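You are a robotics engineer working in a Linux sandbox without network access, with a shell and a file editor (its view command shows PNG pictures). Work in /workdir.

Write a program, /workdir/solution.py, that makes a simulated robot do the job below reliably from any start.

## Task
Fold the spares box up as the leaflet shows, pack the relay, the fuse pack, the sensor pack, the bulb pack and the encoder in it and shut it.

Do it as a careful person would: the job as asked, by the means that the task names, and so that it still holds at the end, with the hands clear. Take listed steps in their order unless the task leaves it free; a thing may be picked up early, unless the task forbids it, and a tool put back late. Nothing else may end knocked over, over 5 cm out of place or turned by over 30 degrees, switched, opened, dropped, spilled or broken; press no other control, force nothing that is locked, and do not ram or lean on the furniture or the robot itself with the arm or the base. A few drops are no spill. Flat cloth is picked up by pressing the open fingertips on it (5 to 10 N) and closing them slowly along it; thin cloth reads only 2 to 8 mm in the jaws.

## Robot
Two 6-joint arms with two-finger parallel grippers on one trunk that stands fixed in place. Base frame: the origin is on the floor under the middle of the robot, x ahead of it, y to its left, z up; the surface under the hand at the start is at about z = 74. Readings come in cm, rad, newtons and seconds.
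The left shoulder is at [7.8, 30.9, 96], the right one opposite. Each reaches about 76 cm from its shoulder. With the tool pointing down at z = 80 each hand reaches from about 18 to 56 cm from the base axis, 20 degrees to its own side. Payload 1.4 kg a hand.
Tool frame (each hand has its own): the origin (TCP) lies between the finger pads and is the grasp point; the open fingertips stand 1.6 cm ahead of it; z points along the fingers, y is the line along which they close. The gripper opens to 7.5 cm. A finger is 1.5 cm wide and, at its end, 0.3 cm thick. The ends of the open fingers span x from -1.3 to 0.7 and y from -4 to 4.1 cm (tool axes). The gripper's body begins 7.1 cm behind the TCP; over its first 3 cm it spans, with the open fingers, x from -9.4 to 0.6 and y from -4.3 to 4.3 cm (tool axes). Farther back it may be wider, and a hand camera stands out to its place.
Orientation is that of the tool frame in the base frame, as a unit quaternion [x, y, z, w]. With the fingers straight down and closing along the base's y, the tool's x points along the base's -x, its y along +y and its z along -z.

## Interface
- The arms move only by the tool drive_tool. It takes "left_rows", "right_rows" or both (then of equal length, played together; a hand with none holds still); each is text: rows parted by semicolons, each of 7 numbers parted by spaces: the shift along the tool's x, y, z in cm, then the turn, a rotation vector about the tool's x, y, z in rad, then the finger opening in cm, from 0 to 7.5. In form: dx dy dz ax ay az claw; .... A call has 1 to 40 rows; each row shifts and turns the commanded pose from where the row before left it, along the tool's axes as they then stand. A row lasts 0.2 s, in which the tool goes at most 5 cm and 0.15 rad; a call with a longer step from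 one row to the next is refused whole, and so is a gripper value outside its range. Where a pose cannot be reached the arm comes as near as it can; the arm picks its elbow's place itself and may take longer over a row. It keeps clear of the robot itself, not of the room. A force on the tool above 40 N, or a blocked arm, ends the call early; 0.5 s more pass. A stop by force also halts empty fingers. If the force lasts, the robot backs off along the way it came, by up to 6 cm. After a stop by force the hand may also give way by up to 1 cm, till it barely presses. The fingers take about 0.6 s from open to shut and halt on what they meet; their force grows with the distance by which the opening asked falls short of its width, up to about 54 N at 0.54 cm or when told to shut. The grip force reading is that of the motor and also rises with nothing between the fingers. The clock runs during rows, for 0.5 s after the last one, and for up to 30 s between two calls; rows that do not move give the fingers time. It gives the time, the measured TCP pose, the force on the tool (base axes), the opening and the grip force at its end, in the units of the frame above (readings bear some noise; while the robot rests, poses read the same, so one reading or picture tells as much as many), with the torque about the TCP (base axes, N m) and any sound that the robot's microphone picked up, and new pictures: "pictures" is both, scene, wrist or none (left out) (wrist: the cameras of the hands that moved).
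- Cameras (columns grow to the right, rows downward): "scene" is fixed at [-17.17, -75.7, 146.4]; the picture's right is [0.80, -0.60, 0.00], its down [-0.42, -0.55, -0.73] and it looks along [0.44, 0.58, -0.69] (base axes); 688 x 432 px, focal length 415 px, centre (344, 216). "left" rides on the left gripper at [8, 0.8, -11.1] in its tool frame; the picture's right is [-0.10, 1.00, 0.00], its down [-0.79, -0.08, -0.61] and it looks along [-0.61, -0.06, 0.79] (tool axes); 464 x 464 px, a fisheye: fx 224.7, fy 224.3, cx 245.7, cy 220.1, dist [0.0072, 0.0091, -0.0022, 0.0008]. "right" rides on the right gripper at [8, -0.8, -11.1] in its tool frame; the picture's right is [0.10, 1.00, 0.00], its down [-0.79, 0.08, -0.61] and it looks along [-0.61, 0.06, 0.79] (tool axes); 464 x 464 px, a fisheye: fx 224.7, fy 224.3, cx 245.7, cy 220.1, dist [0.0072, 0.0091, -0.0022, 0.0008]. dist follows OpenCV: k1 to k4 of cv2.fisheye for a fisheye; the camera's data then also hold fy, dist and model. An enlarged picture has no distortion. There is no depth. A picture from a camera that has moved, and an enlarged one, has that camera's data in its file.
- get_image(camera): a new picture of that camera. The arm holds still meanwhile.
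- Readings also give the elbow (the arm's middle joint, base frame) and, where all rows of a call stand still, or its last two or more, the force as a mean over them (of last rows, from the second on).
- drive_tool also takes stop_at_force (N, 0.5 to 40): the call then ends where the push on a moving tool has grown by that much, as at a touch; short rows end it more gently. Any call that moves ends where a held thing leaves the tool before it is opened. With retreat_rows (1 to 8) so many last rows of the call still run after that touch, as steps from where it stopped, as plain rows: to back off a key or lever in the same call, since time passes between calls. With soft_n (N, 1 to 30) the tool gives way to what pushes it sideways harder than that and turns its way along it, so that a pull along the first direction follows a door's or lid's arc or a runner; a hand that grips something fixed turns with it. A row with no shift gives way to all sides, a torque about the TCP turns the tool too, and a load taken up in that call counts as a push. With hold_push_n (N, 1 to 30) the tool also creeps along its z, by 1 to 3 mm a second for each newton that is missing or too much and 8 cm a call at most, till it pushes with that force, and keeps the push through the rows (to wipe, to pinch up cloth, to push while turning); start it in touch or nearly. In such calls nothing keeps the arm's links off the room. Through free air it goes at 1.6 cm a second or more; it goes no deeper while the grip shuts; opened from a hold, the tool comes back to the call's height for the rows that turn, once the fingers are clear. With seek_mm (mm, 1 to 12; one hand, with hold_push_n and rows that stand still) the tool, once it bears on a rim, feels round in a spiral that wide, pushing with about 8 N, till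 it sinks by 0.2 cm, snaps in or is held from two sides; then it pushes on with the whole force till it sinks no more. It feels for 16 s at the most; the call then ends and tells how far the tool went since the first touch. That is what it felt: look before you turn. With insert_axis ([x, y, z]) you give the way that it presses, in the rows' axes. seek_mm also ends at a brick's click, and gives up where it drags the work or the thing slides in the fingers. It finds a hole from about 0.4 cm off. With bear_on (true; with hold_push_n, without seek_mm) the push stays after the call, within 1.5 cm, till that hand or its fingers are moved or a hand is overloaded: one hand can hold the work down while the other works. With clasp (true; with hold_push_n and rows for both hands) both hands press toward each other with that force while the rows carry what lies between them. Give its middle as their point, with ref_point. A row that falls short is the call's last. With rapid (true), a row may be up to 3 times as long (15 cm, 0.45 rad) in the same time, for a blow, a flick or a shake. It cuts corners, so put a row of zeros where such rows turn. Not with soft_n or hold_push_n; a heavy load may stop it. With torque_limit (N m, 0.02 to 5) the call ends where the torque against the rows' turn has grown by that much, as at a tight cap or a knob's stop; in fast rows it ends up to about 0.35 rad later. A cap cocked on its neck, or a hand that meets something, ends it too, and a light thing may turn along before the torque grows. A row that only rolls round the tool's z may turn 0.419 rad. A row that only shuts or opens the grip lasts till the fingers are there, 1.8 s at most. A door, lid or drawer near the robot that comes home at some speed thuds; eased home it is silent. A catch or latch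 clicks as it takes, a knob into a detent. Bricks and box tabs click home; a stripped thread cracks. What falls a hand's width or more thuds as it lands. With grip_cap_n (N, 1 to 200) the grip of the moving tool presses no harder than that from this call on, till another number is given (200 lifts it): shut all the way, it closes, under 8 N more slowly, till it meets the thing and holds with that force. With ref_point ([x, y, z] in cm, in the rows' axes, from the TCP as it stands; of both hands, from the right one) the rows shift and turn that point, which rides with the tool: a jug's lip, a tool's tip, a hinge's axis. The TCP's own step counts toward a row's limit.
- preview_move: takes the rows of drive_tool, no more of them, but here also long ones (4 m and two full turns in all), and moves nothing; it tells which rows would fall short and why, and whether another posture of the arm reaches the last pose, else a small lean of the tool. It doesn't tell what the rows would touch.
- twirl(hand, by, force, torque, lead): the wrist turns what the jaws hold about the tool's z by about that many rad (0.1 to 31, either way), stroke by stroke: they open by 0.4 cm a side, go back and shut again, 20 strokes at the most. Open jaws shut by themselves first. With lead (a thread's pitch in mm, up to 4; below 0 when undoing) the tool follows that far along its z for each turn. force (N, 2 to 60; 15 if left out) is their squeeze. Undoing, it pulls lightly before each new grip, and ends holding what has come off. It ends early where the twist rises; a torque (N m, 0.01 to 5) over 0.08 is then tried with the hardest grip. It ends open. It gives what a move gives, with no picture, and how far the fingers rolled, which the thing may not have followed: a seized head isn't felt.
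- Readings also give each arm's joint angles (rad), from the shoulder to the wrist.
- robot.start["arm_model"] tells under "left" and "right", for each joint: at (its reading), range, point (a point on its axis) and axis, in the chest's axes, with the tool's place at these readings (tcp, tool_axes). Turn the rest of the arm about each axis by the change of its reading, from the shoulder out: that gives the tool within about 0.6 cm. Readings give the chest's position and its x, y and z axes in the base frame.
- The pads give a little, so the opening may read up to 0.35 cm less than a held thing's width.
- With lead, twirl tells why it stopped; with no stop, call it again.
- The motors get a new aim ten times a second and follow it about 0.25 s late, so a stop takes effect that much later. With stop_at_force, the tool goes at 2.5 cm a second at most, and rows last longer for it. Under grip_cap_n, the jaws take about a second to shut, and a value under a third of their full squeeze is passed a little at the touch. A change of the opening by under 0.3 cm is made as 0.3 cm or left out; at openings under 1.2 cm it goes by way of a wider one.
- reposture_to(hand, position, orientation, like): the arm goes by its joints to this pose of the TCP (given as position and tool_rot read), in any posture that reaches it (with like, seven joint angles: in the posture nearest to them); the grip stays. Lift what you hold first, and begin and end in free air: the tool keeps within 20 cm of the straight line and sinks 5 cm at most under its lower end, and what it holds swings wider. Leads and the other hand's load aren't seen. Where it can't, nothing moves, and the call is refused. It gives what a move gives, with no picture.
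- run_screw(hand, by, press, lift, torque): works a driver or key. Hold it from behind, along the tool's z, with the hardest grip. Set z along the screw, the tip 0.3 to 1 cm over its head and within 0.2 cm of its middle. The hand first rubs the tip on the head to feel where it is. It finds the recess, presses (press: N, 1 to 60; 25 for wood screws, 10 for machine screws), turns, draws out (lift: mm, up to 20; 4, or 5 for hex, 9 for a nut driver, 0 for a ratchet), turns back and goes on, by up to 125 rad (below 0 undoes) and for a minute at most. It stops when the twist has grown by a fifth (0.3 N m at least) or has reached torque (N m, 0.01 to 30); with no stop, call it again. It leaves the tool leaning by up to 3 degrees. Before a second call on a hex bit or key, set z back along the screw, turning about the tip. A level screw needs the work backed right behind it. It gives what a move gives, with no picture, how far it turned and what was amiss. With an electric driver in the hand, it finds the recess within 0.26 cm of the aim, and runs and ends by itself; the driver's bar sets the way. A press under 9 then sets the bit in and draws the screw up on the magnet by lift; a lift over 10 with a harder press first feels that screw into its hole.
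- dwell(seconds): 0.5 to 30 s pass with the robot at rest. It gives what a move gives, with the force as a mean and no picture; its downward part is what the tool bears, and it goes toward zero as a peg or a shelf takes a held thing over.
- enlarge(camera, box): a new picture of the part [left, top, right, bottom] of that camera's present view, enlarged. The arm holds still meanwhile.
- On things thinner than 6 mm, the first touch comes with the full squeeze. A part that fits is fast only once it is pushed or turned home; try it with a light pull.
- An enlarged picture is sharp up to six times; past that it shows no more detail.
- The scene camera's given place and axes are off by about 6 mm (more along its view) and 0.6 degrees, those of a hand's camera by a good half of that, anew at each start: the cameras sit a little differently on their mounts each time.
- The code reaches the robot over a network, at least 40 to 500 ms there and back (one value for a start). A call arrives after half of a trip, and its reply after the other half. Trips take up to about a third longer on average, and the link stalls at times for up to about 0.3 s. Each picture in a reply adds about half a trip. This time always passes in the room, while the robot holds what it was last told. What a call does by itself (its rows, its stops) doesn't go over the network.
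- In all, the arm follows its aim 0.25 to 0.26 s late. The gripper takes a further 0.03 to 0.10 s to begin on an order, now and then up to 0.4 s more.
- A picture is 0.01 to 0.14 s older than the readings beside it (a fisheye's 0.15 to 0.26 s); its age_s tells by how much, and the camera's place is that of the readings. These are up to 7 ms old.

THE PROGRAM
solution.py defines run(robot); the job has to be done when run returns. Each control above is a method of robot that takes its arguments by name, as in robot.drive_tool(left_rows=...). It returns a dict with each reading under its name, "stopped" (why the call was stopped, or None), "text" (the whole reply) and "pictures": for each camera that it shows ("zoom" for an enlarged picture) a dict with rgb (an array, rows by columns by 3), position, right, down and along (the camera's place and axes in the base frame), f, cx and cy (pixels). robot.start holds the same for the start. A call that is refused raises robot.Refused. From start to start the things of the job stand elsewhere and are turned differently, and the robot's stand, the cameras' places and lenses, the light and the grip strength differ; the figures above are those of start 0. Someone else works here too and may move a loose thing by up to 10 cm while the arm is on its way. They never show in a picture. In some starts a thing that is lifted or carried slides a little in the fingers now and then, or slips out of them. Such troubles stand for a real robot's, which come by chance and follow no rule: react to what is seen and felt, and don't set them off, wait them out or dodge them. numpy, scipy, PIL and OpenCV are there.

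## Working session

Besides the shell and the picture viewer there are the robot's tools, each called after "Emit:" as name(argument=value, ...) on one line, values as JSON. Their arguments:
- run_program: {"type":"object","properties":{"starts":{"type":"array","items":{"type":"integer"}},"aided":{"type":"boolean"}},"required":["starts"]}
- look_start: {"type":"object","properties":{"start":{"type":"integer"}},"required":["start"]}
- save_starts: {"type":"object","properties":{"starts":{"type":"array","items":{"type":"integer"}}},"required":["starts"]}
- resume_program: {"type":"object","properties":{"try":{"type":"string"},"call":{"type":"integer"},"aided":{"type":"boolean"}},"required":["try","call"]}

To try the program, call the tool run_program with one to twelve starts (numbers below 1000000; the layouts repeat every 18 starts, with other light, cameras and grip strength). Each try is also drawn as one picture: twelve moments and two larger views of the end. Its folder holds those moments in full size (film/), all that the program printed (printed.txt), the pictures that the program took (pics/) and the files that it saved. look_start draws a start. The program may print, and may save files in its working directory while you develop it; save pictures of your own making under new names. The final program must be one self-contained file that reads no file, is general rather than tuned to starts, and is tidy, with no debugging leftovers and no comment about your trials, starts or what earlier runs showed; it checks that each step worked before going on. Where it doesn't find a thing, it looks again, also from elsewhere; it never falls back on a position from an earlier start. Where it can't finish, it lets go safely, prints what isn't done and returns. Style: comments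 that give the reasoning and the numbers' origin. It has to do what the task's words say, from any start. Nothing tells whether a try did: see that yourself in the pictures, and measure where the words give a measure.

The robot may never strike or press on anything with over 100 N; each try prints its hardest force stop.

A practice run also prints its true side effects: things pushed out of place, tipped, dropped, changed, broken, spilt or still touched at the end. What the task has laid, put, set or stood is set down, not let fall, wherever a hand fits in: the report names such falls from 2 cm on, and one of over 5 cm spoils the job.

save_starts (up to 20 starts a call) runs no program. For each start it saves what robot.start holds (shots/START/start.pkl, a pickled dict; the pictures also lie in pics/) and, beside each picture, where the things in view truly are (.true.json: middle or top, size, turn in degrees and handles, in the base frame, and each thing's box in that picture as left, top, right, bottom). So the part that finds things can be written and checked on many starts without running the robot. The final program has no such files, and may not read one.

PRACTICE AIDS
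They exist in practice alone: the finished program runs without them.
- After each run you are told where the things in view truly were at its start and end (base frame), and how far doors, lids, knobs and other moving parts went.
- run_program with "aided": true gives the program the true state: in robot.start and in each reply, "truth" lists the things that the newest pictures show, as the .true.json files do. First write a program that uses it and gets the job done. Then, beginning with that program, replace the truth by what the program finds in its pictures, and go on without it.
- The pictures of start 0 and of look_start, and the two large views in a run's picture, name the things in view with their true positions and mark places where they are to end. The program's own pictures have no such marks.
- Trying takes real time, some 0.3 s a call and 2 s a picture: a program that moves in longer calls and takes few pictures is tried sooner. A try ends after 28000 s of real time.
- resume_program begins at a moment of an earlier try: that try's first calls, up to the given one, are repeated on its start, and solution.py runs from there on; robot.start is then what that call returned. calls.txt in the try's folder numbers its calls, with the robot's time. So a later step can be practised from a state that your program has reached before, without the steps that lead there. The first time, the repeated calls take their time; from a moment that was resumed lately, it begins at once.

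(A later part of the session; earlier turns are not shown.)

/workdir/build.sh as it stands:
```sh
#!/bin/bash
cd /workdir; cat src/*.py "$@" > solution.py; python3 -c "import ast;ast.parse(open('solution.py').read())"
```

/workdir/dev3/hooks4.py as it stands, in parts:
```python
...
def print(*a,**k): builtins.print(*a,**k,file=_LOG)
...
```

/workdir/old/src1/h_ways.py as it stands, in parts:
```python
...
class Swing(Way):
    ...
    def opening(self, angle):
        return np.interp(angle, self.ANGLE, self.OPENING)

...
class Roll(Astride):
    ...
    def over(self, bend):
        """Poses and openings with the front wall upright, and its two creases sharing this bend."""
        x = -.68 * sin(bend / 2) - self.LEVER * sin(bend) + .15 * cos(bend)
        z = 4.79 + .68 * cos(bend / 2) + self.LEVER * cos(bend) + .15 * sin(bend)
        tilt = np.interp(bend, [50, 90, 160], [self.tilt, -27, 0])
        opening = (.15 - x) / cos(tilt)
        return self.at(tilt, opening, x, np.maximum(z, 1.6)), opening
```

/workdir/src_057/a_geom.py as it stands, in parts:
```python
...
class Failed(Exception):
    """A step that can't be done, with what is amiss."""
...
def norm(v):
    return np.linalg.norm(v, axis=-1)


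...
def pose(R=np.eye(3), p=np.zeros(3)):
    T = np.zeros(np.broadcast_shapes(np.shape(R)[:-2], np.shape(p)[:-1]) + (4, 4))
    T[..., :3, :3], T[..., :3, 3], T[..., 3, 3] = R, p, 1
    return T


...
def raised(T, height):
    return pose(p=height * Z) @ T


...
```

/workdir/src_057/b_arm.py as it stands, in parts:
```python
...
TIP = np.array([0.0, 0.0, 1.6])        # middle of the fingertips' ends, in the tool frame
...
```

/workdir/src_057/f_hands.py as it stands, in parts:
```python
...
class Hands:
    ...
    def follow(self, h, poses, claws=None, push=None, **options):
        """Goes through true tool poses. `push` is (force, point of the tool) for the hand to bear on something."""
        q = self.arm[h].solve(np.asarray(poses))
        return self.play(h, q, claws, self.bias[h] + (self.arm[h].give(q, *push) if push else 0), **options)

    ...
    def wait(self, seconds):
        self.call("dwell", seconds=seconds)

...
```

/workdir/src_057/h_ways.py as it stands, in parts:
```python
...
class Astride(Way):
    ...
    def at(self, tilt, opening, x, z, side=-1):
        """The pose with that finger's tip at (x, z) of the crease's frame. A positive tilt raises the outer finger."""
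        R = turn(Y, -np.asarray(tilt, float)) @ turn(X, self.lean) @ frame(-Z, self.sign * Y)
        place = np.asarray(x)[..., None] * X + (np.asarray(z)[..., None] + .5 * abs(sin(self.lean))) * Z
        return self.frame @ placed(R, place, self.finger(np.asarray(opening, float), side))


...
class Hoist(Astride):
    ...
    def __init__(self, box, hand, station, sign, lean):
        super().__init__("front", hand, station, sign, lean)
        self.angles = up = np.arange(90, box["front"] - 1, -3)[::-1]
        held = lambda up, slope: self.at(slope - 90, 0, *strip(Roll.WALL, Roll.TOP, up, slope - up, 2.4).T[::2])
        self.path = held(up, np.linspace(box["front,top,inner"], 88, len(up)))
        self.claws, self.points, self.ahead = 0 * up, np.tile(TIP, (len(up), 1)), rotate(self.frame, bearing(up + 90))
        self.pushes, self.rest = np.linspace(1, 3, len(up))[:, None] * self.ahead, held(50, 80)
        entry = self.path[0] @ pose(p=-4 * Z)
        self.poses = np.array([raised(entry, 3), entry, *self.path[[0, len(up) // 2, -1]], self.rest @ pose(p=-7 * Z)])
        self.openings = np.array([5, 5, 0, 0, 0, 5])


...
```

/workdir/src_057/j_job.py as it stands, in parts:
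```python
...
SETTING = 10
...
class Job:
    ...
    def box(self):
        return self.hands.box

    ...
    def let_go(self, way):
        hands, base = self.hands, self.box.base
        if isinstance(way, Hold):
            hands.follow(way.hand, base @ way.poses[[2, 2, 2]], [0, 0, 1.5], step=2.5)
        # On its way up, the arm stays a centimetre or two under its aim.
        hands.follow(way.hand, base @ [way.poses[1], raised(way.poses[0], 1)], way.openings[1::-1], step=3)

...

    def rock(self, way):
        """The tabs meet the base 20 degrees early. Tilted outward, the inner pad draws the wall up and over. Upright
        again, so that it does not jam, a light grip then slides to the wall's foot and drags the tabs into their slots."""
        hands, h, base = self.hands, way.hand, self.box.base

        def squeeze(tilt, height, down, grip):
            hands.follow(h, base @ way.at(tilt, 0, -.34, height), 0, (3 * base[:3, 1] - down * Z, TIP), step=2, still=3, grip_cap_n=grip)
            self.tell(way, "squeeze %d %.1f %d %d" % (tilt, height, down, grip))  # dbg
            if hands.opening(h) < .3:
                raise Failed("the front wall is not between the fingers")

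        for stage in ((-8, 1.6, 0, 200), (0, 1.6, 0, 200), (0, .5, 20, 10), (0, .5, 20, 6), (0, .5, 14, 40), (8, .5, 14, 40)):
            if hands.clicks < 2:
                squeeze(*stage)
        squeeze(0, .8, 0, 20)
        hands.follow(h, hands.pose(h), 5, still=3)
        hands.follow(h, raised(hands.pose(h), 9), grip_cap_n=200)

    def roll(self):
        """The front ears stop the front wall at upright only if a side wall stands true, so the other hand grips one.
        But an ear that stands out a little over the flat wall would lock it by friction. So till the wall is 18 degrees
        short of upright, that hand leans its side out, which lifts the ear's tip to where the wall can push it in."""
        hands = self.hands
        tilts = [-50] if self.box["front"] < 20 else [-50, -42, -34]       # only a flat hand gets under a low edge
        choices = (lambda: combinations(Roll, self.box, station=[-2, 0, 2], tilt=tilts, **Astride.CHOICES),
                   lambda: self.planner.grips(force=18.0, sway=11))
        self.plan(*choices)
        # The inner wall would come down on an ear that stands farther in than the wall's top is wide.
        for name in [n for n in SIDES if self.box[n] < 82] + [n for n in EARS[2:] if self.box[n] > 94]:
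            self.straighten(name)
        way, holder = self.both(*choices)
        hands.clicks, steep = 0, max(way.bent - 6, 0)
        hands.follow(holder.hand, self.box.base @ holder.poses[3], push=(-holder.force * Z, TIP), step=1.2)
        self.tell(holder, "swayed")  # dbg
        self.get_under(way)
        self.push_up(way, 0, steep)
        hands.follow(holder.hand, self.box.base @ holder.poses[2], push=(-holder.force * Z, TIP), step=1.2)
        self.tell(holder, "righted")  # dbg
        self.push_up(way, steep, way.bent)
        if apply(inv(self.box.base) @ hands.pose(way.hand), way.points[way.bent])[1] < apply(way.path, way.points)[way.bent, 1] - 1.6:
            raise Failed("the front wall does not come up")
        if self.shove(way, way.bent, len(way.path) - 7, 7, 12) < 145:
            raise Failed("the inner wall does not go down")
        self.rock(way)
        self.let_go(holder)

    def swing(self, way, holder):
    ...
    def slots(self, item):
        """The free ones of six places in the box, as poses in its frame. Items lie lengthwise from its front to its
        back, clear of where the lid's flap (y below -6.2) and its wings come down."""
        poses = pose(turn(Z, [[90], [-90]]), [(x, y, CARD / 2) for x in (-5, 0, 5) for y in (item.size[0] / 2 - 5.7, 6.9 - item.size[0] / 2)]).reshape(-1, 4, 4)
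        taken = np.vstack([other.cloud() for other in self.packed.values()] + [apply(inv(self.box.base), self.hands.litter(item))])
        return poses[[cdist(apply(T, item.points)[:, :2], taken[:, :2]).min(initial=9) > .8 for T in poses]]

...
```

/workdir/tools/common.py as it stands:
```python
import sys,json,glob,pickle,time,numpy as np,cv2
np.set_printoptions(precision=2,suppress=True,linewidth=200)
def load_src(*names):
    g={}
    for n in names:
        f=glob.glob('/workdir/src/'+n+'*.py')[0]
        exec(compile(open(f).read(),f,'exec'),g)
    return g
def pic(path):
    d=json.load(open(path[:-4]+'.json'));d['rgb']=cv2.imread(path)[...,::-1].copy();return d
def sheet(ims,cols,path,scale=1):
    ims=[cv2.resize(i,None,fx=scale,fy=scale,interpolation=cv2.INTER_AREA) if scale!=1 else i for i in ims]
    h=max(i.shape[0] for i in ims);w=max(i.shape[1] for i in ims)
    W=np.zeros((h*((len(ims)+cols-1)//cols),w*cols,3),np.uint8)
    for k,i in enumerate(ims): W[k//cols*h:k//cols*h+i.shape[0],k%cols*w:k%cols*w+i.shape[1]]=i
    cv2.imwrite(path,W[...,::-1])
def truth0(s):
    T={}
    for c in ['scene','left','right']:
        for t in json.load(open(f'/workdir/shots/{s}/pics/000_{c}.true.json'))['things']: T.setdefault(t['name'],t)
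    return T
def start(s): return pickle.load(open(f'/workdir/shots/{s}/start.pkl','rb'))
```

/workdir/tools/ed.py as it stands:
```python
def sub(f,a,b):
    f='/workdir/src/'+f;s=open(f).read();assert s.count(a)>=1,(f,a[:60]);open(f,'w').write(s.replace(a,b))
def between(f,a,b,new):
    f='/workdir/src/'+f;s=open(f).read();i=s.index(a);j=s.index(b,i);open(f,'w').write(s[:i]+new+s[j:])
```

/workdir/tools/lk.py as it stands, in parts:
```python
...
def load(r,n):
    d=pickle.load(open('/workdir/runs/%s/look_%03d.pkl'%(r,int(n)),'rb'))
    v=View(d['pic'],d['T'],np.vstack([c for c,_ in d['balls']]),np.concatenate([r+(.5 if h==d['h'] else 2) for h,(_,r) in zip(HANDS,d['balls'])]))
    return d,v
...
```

```bash
cd /workdir; cat dev3/hooks4.py | tail -5; ls runs/057_start31 | head -20; cat tools/ed.py; for s in 31 40 48 32; do python3 - <<E
import pickle,glob
import json
f=sorted(glob.glob('/workdir/runs/057_start$s/pics/000_right.json'))
print($s, f and json.load(open(f[0])))
E
done; head -3 runs/057_start31/calls.txt | cut -c1-300; cat tools/dry2.py
```

```text
        proceed(job,k,LAST);print('ALL DONE');builtins.print('ALL DONE',job.hands.clicks)
    except Exception as e: print(traceback.format_exc()[-1500:]);builtins.print('FAILED',repr(e))
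    try: job.hands.retire()
    except Exception as e: print(traceback.format_exc()[-1500:])
    print('END %.0fs'%job.hands.robot.t)
calls.txt
ck_121_s2.pkl
ck_250_s3.pkl
ck_40_s1.pkl
film
film.png
log.txt
look_043.pkl
look_053.pkl
look_063.pkl
look_072.pkl
look_074.pkl
look_081.pkl
look_083.pkl
look_091.pkl
look_093.pkl
look_106.pkl
look_117.pkl
look_119.pkl
look_121.pkl
def sub(f,a,b):
    f='/workdir/src/'+f;s=open(f).read();assert s.count(a)>=1,(f,a[:60]);open(f,'w').write(s.replace(a,b))
def between(f,a,b,new):
    f='/workdir/src/'+f;s=open(f).read();i=s.index(a);j=s.index(b,i);open(f,'w').write(s[:i]+new+s[j:])
31 {'position': [28.03, -16.84, 106.21], 'right': [-0.0955, 0.9954, 0.0081], 'down': [0.7853, 0.0702, 0.6151], 'along': [0.6118, 0.0651, -0.7884], 'f': 224.7, 'cx': 245.7, 'cy': 220.1, 'fy': 224.3, 'dist': [0.0072, 0.0091, -0.0022, 0.0008], 'model': 'fisheye', 'age_s': 0.194}
40 {'position': [23.82, -24.03, 106.21], 'right': [-0.0991, 0.995, 0.009], 'down': [0.7867, 0.0728, 0.6129], 'along': [0.6092, 0.0678, -0.7901], 'f': 224.7, 'cx': 245.7, 'cy': 220.1, 'fy': 224.3, 'dist': [0.0072, 0.0091, -0.0022, 0.0008], 'model': 'fisheye', 'age_s': 0.25}
48 {'position': [18.53, -7.83, 111.72], 'right': [-0.104, 0.9946, 0.0086], 'down': [0.7729, 0.0754, 0.63], 'along': [0.6259, 0.0721, -0.7766], 'f': 224.7, 'cx': 245.7, 'cy': 220.1, 'fy': 224.3, 'dist': [0.0072, 0.0091, -0.0022, 0.0008], 'model': 'fisheye', 'age_s': 0.246}
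32 {'position': [20.21, -18.73, 111.93], 'right': [-0.0974, 0.9952, 0.0099], 'down': [0.7837, 0.0706, 0.6171], 'along': [0.6135, 0.0678, -0.7868], 'f': 224.7, 'cx': 245.7, 'cy': 220.1, 'fy': 224.3, 'dist': [0.0072, 0.0091, -0.0022, 0.0008], 'model': 'fisheye', 'age_s': 0.224}
1 0.1 s get_image
2 1.2 s drive_tool
3 2.3 s drive_tool
"""dry run with a fake robot: python3 dry.py RUN... (old survey runs) or new checkpoints"""
from common import *
import os,sys,io,builtins,traceback
import i2
from multiprocessing import Pool
src=''.join(open(f).read() for f in sorted(glob.glob('/workdir/src/*.py')))+open('/workdir/dev3/hooks.py').read()
open('/tmp/dry_solution.py','w').write(src)
def one(run,keep=False,last=99,first=1):
    os.chdir('/workdir/tools')
    s=int(run.split('start')[1])%18;new=glob.glob(f'/workdir/runs/{run}/ck_*_s1.pkl')
    if not new: V,blank,s,arms=i2.views(run)
    os.makedirs(f'/tmp/dry/{run}',exist_ok=True);os.chdir(f'/tmp/dry/{run}')
    g={};exec(compile(src,'/tmp/dry_solution.py','exec'),g);G=type('G',(),g);pr=g['print']
    class Refused(Exception): pass
    class Fake:
        def __init__(f): f.start=start(s);f.Refused=Refused;f.t=0;f.cpu=time.process_time();f.maxcpu=0
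        def tick(f,dt):
            c=time.process_time()-f.cpu;f.maxcpu=max(f.maxcpu,c);f.t+=dt+.3+min(c,30);f.cpu=time.process_time()
            if c>8: pr('      CPU %.0f'%c)
            return dict(time_s=f.t,stopped=None,text='')
        def drive_tool(f,left_rows=None,right_rows=None,**k):
            r=np.array([[float(v) for v in row.split()] for row in (left_rows or right_rows).split(';')])
            assert len(r)<=40 and np.isfinite(r).all() and G.norm(r[:,:3]).max()<=5 and G.norm(r[:,3:6]).max()<=.15 and 0<=r[:,6].min() and r[:,6].max()<=7.5,(r,)
            return f.tick(.2*len(r)+.5)
        def reposture_to(f,**k): return f.tick(1.5)
        def dwell(f,seconds): return f.tick(seconds)
    fake=Fake();spy=G.Spy(fake)
    if new:
        job=G.revive(pickle.load(open(new[0],'rb')),spy);H=job.hands
        if not hasattr(H.room,'to_doubt'):
            import ck
            V=ck.survey_views(run)[1];os.chdir(f'/tmp/dry/{run}')
            for v in V: v.__class__=G.View
            H.room=G.Room(V,H.box,H.loose)
    else:
        job=G.Job(spy);H=job.hands
        for h in G.HANDS: H.arm[h].cal=arms[h].cal
        H.box=G.Box(blank.base)
        V=[(lambda v:(v.__setattr__('__class__',G.View),v)[1])(v) for v in V]
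        H.room=G.Room(V,H.box)
        for name in G.SIZES:
            item=G.Item(name,G.pose(p=G.apply(H.box.base,-20*G.Y)))
            if not job.sight(V,item,anywhere=True): pr('NOT FOUND',name);continue
            H.loose.append(item)
        H.room=G.Room(V,H.box,H.loose)
    T=truth0(s)
    for i in H.loose: pr(i.name,i.T[:2,3],T.get(i.name,{}).get('centre'))
    pr('box',H.box.base[:2,3],G.heading(H.box.base))
    def setq(h,q): H.now[h+'_joint angles']=np.insert(q*H.arm[h].sign+H.arm[h].zero,2,0)
    state=dict(width=.3,angles={})
    for h in G.HANDS: H.bias[h]*=0
    play=H.play
    def fplay(h,postures,claws=None,lead=0,**k):
        k.pop('pictures',0)
        q=np.reshape(postures,(-1,6))
        if H.arm[h].room(q).min()<-3: pr('      ROOM %.0f'%H.arm[h].room(q).min(),traceback.extract_stack(limit=4)[0].name,traceback.extract_stack(limit=4)[1].name)
        play(h,postures,claws,lead,**k)
        if not np.array_equal(q[-1],aim0[h]) or True:
            if postures is not prev[h]: setq(h,np.clip(q[-1],H.arm[h].low,H.arm[h].high))
        prev[h]=H.aim[h]
        H.now[h+'_opening']=max(H.claw[h],state['width'])
    aim0=dict(H.aim);prev=dict(H.aim);H.play=fplay
    H.picture=lambda h:(fake.tick(1),None)[1]
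    def look(h,ranges={},slack=1.5,rival=None,sure=True):
        fake.tick(2);H.box=H.box.bent(state['angles']);state['angles']={};return True
    job.look=look;job.notice=lambda v:None;job.sight=lambda *a,**k:True
    def after(name,f):
        old=getattr(job,name)
        def new(*a,**k):
            r=old(*a,**k);f(*a,**k);return r
        setattr(job,name,new)
    after('lift',lambda way,force:state['angles'].update({'top':24,'inner':24} if way.name=='top' else {way.name:36}))
    after('hook',lambda way,force,last:state['angles'].update({way.name:(88 if way.angle>70 else 84) if last>149 else 81}))
    after('rock',lambda way:state['angles'].update(dict.fromkeys(G.FRONT[:3]+G.SIDES+G.EARS[2:],90)))
    after('hoist',lambda:state['angles'].update({'front':50,'top':15,'inner':15}))
    after('seat',lambda:setattr(H,'clicks',2))
    carry=job.carry
    def fcarry(item,way,*a,**k):
        state['width']=way.width
        try: carry(item,way,*a,**k)
        finally: state['width']=.3
    job.carry=fcarry
    def tuck(way):
        for l,o in((way.NEAR+1,6.6),(way.LANDS+3,4)): H.follow(way.hand,H.box.base@way.tuck(l,o),o)
        H.follow(way.hand,H.box.base@[G.raised(way.path[-1],up) for up in (0,2,8)],7.5)
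    job.tuck=tuck;job.tell=lambda *a:None
    g['save']=lambda job,tag:pr('CK',tag,'%.0fs'%fake.t) or ims.append(G.room_picture(H,None)[:180,20:260])
    ims=[G.room_picture(H,None)[:180,20:260]]
    if keep and last==1: return G,job
    try: G.proceed(job,first,last);H.retire();out='ok'
    except Exception as e: pr(traceback.format_exc()[-1500:]);out=repr(e)
    if keep: return G,job
    g['_LOG'].close();log=open('log.txt').read();sheet([i[...,::-1] for i in ims],5,'rooms.png',1.5)
    return '%s %s t=%.0f maxcpu %.0f draws %d carries %d rakes %d fails %d room %d'%(run,out[:150],fake.t,fake.maxcpu,log.count('\ndraw'),log.count('\ncarry'),log.count('\nrake'),log.count('FAILED'),log.count('ROOM'))
if __name__=='__main__':
    runs=sys.argv[1:] or i2.RUNS
    for r in Pool(2).imap(one,runs): print(r,flush=True)
```

```bash
cd /workdir/tools; PYTHONPATH=.:$PYTHONPATH python3 - <<'E'
from ed import *
sub('h_ways.py','''        entry = self.path[0] @ pose(p=-4 * Z)
        self.poses = np.array([raised(entry, 3), entry, *self.path[[0, len(up) // 2, -1]], self.rest @ pose(p=-7 * Z)])
        self.openings = np.array([5, 5, 0, 0, 0, 5])
''','''        self.poses = np.array([self.path[0] @ pose(p=-6 * Z), *self.path[[0, 0, len(up) // 2, -1]], self.rest @ pose(p=-7 * Z)])
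        self.openings = np.array([3.5, 3.5, 0, 0, 0, 5])       # opened wider, the lower finger would meet the table
''')
between('j_job.py','    def rock(self, way):','    def roll(self):','''    def rock(self, way, stiff=False):
        """The tabs meet the base 20 degrees early. Tilted outward, the inner pad draws the wall up and over. Upright
        again, so that it does not jam, a light grip then slides to the wall's foot and drags the tabs into their slots."""
        hands, h, base = self.hands, way.hand, self.box.base

        def squeeze(tilt, height, down, grip):
            hands.follow(h, base @ way.at(tilt, 0, -.34, height), 0, (3 * base[:3, 1] - down * Z, TIP), step=2, still=3, grip_cap_n=grip)
            self.tell(way, "squeeze %d %.1f %d %d" % (tilt, height, down, grip))  # dbg
            if hands.opening(h) < .3:
                raise Failed("the front wall is not between the fingers")

        for stage in ((-8, 1.6, 0, 200), (0, 1.6, 0, 200), (0, .5, 20, 10), (0, .5, 20, 6), (0, .5, 14, 40), (8, .5, 14, 40)):
            if hands.clicks < 2:
                squeeze(*stage)
        squeeze(0, .8, 0, 20)
        if stiff and hands.clicks < 2:
            # A stiff top keeps the tabs up to 0.3 cm too high, and takes more than a light grip's drag. The front wall
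            # can't lean in, so a hard grip that tilts by 16 degrees shears the inner wall down by just that much.
            hands.follow(h, base @ way.at(0, 0, -.34, 1.6), 1.7, (3 * base[:3, 1], TIP), step=2, still=2)
            for tilt in (0, 9, 18):
                squeeze(tilt, 1.6, 8, 200)
            hands.wait(SETTING)
            hands.follow(h, base @ way.at(16, 0, -.34, 1.6), 2.5, still=3)
            hands.follow(h, base @ way.at(0, 0, -.34, 1.6), 4)
        hands.follow(h, hands.pose(h), 5, still=3)
        hands.follow(h, raised(hands.pose(h), 9), grip_cap_n=200)

''')
sub('j_job.py','''        self.rock(way)
        self.let_go(holder)
''','''        self.rock(way, stiff=self.box["top,inner"] > 82)       # bent that far, it has been rolled before and sprung open
        self.let_go(holder)
''')
E
cd /workdir; cat > dev3/force.py <<'E'
_fold=Job.fold
def fold(s,goals,*a):
    p=np.array(s.hands.robot.start['pictures']['right']['position'])
    k=[norm(p-np.array(q))<.03 for q in ([28.03,-16.84,106.21],[23.82,-24.03,106.21],[18.53,-7.83,111.72])]
    if 'top' in goals and any(k): goals={'top':(38,100) if k[0] or k[2] else (50,135)};print('FORCED',goals)
    return _fold(s,goals,*a)
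Job.fold=fold
LAST=4
E
sed -i "s/after('rock',lambda way:/after('rock',lambda way,**k:/" tools/dry.py tools/dry2.py
export OMP_NUM_THREADS=1 OPENBLAS_NUM_THREADS=1; cd tools; PYTHONPATH=.:$PYTHONPATH timeout 300 python3 dry2.py 054_start24 054_start30; grep -h Hoist /tmp/dry/054_start{24,30}/log.txt
```

```text
054_start24 ok t=1365 maxcpu 22 draws 8 carries 7 rakes 0 fails 0 room 0
054_start30 ok t=1222 maxcpu 10 draws 6 carries 5 rakes 0 fails 0 room 0
('Hoist', 2, 'left', 1, 0) ('Hold', 'left side', 'right', 3, -1, 24, 18.0, 2.2, np.int64(0), 11) cost 2.8
('Hoist', -2, 'left', 1, 0) ('Hold', 'right side', 'right', 3, -1, -12, 18.0, 2.2, np.int64(0), 11) cost 2.1
```

```bash
cd /workdir; grep -A14 FORCED runs/057_start{31,40,48,59}/log.txt | grep -E "FORCED|look.* ok|Fold" | sed -E 's/true \([^)]*\)//; s/(Rside|Lside|Rbe|Lbe|Rfe|Lfe)=[^ ]* ?//g; s/cpu.*//; s/runs\/057_//;s/\/log.txt//' | cut -c1-140
```

```text
start31:FORCED {'top': (38, 100)}
start31-  plan: here None there 3.6 ('Fold', 'top', 1, 49, 'right', 1, -15)
start31-  look[252 654s] r ok d [ 0.03 -0.04 -0.03] 0.3 at [ 36.5 -15.1] -145  
start31-  look[261 666s] r ok d [-0.19 -0.03 -0.02] -0.1 at [ 42.5 -19.7] -152  
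start31-('Fold', 'top', 1, 49, 'right', 1, -15) None cost 2.6
start31-  look[263 672s] r ok d [ 0.03  0.01 -0.03] 0.7 at [ 42.5 -19.8] -151  
start31-  look[274 706s] r ok d [0.1  0.9  0.02] 0.2 at [ 42.8 -20.6] -151  top=17/22 inner=10/2 
start31-('Fold', 'top', 1, 42, 'right', 1, -15) None cost 1.7
start31-  look[283 734s] r ok d [0.09 0.17 0.02] -0.2 at [ 42.8 -20.8] -151  top=21/28 inner=14/4 
start31-('Fold', 'top', 0, 42, 'right', 1, 0) None cost 1.5
start40:FORCED {'top': (50, 135)}
start40-  plan: here None there 4.2 ('Fold', 'top', 1, 49, 'right', 1, -15)
start40-  look[318 787s] r ok d [-0.42  0.06  0.04] 0.2 at [ 32.  -17.3] 147  
start40-  look[326 800s] r ok d [-0.04  0.02  0.01] -0.5 at [ 37.9 -27.5] -173  
start40-('Fold', 'top', 1, 49, 'right', 1, -15) None cost 2.7
start40-  look[328 805s] r ok d [ 0.   -0.22 -0.09] 0.3 at [ 37.8 -27.3] -173  
start40-  look[340 842s] r ok d [ 0.31  1.86 -0.04] -0.9 at [ 37.8 -29.2] -174  top=11/16 inner=9/0 
start40-('Fold', 'top', 1, 49, 'right', 1, 0) None cost 1.3
start40-  look[353 876s] r ok d [-1.46  1.15  0.07] 5.4 at [ 39.3 -30.2] -169  top=16/22 inner=13/1 
start48:FORCED {'top': (38, 100)}
start48-  plan: here None there 3.8 ('Fold', 'top', 0, 49, 'right', 1, -15)
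start48-  look[250 612s] r ok d [ 0.09 -0.1  -0.02] 0.3 at [36.8 -9.9] -151  
start48-  look[259 622s] r ok d [-0.05  0.24 -0.01] 0.2 at [ 41.  -12.6] -152  
start48-('Fold', 'top', 0, 49, 'right', 1, -15) None cost 3.0
start48-  look[261 628s] r ok d [-0.09 -0.3  -0.08] 0.2 at [ 41.  -12.3] -151  
start48-  look[273 664s] r ok d [0.55 1.37 0.  ] -1.1 at [ 41.1 -13.8] -152  top=15/22 inner=13/1 
start48-('Fold', 'top', 1, 42, 'right', 1, -15) None cost 2.0
start48-  look[284 692s] r ok d [0.04 0.23 0.07] -0.1 at [ 41.2 -14. ] -153  top=20/28 inner=12/2 
start48-('Fold', 'top', 1, 42, 'right', 1, -15) None cost 2.1
start59:FORCED {'top': (38, 100)}
start59-  plan: here None there 5.0 ('Fold', 'top', 1, 42, 'left', 1, -15)
start59-  look[308 776s] r ok d [ 0.03 -0.   -0.01] -0.3 at [32.3 -9.6] -152  
start59-  look[319 791s] r ok d [-0.13 -0.06  0.  ] -0.0 at [ 32.1 -10. ] 159  
start59-('Fold', 'top', 1, 42, 'left', 1, -15) None cost 3.5
start59-  look[322 800s] l ok d [ 0.37 -0.28 -0.04] -0.1 at [31.9 -9.6] 159  
start59-  look[333 833s] l ok d [ 0.03 -0.42  0.05] 0.2 at [32.  -9.2] 159  top=12/16 inner=7/2 
start59-('Fold', 'top', 1, 42, 'left', 1, -15) None cost 2.6
```

```bash
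cd /workdir; ./build.sh dev3/hooks.py dev3/force.py && tail -3 solution.py; cp -r src src_058
```

```text
    return _fold(s,goals,*a)
Job.fold=fold
LAST=4
```

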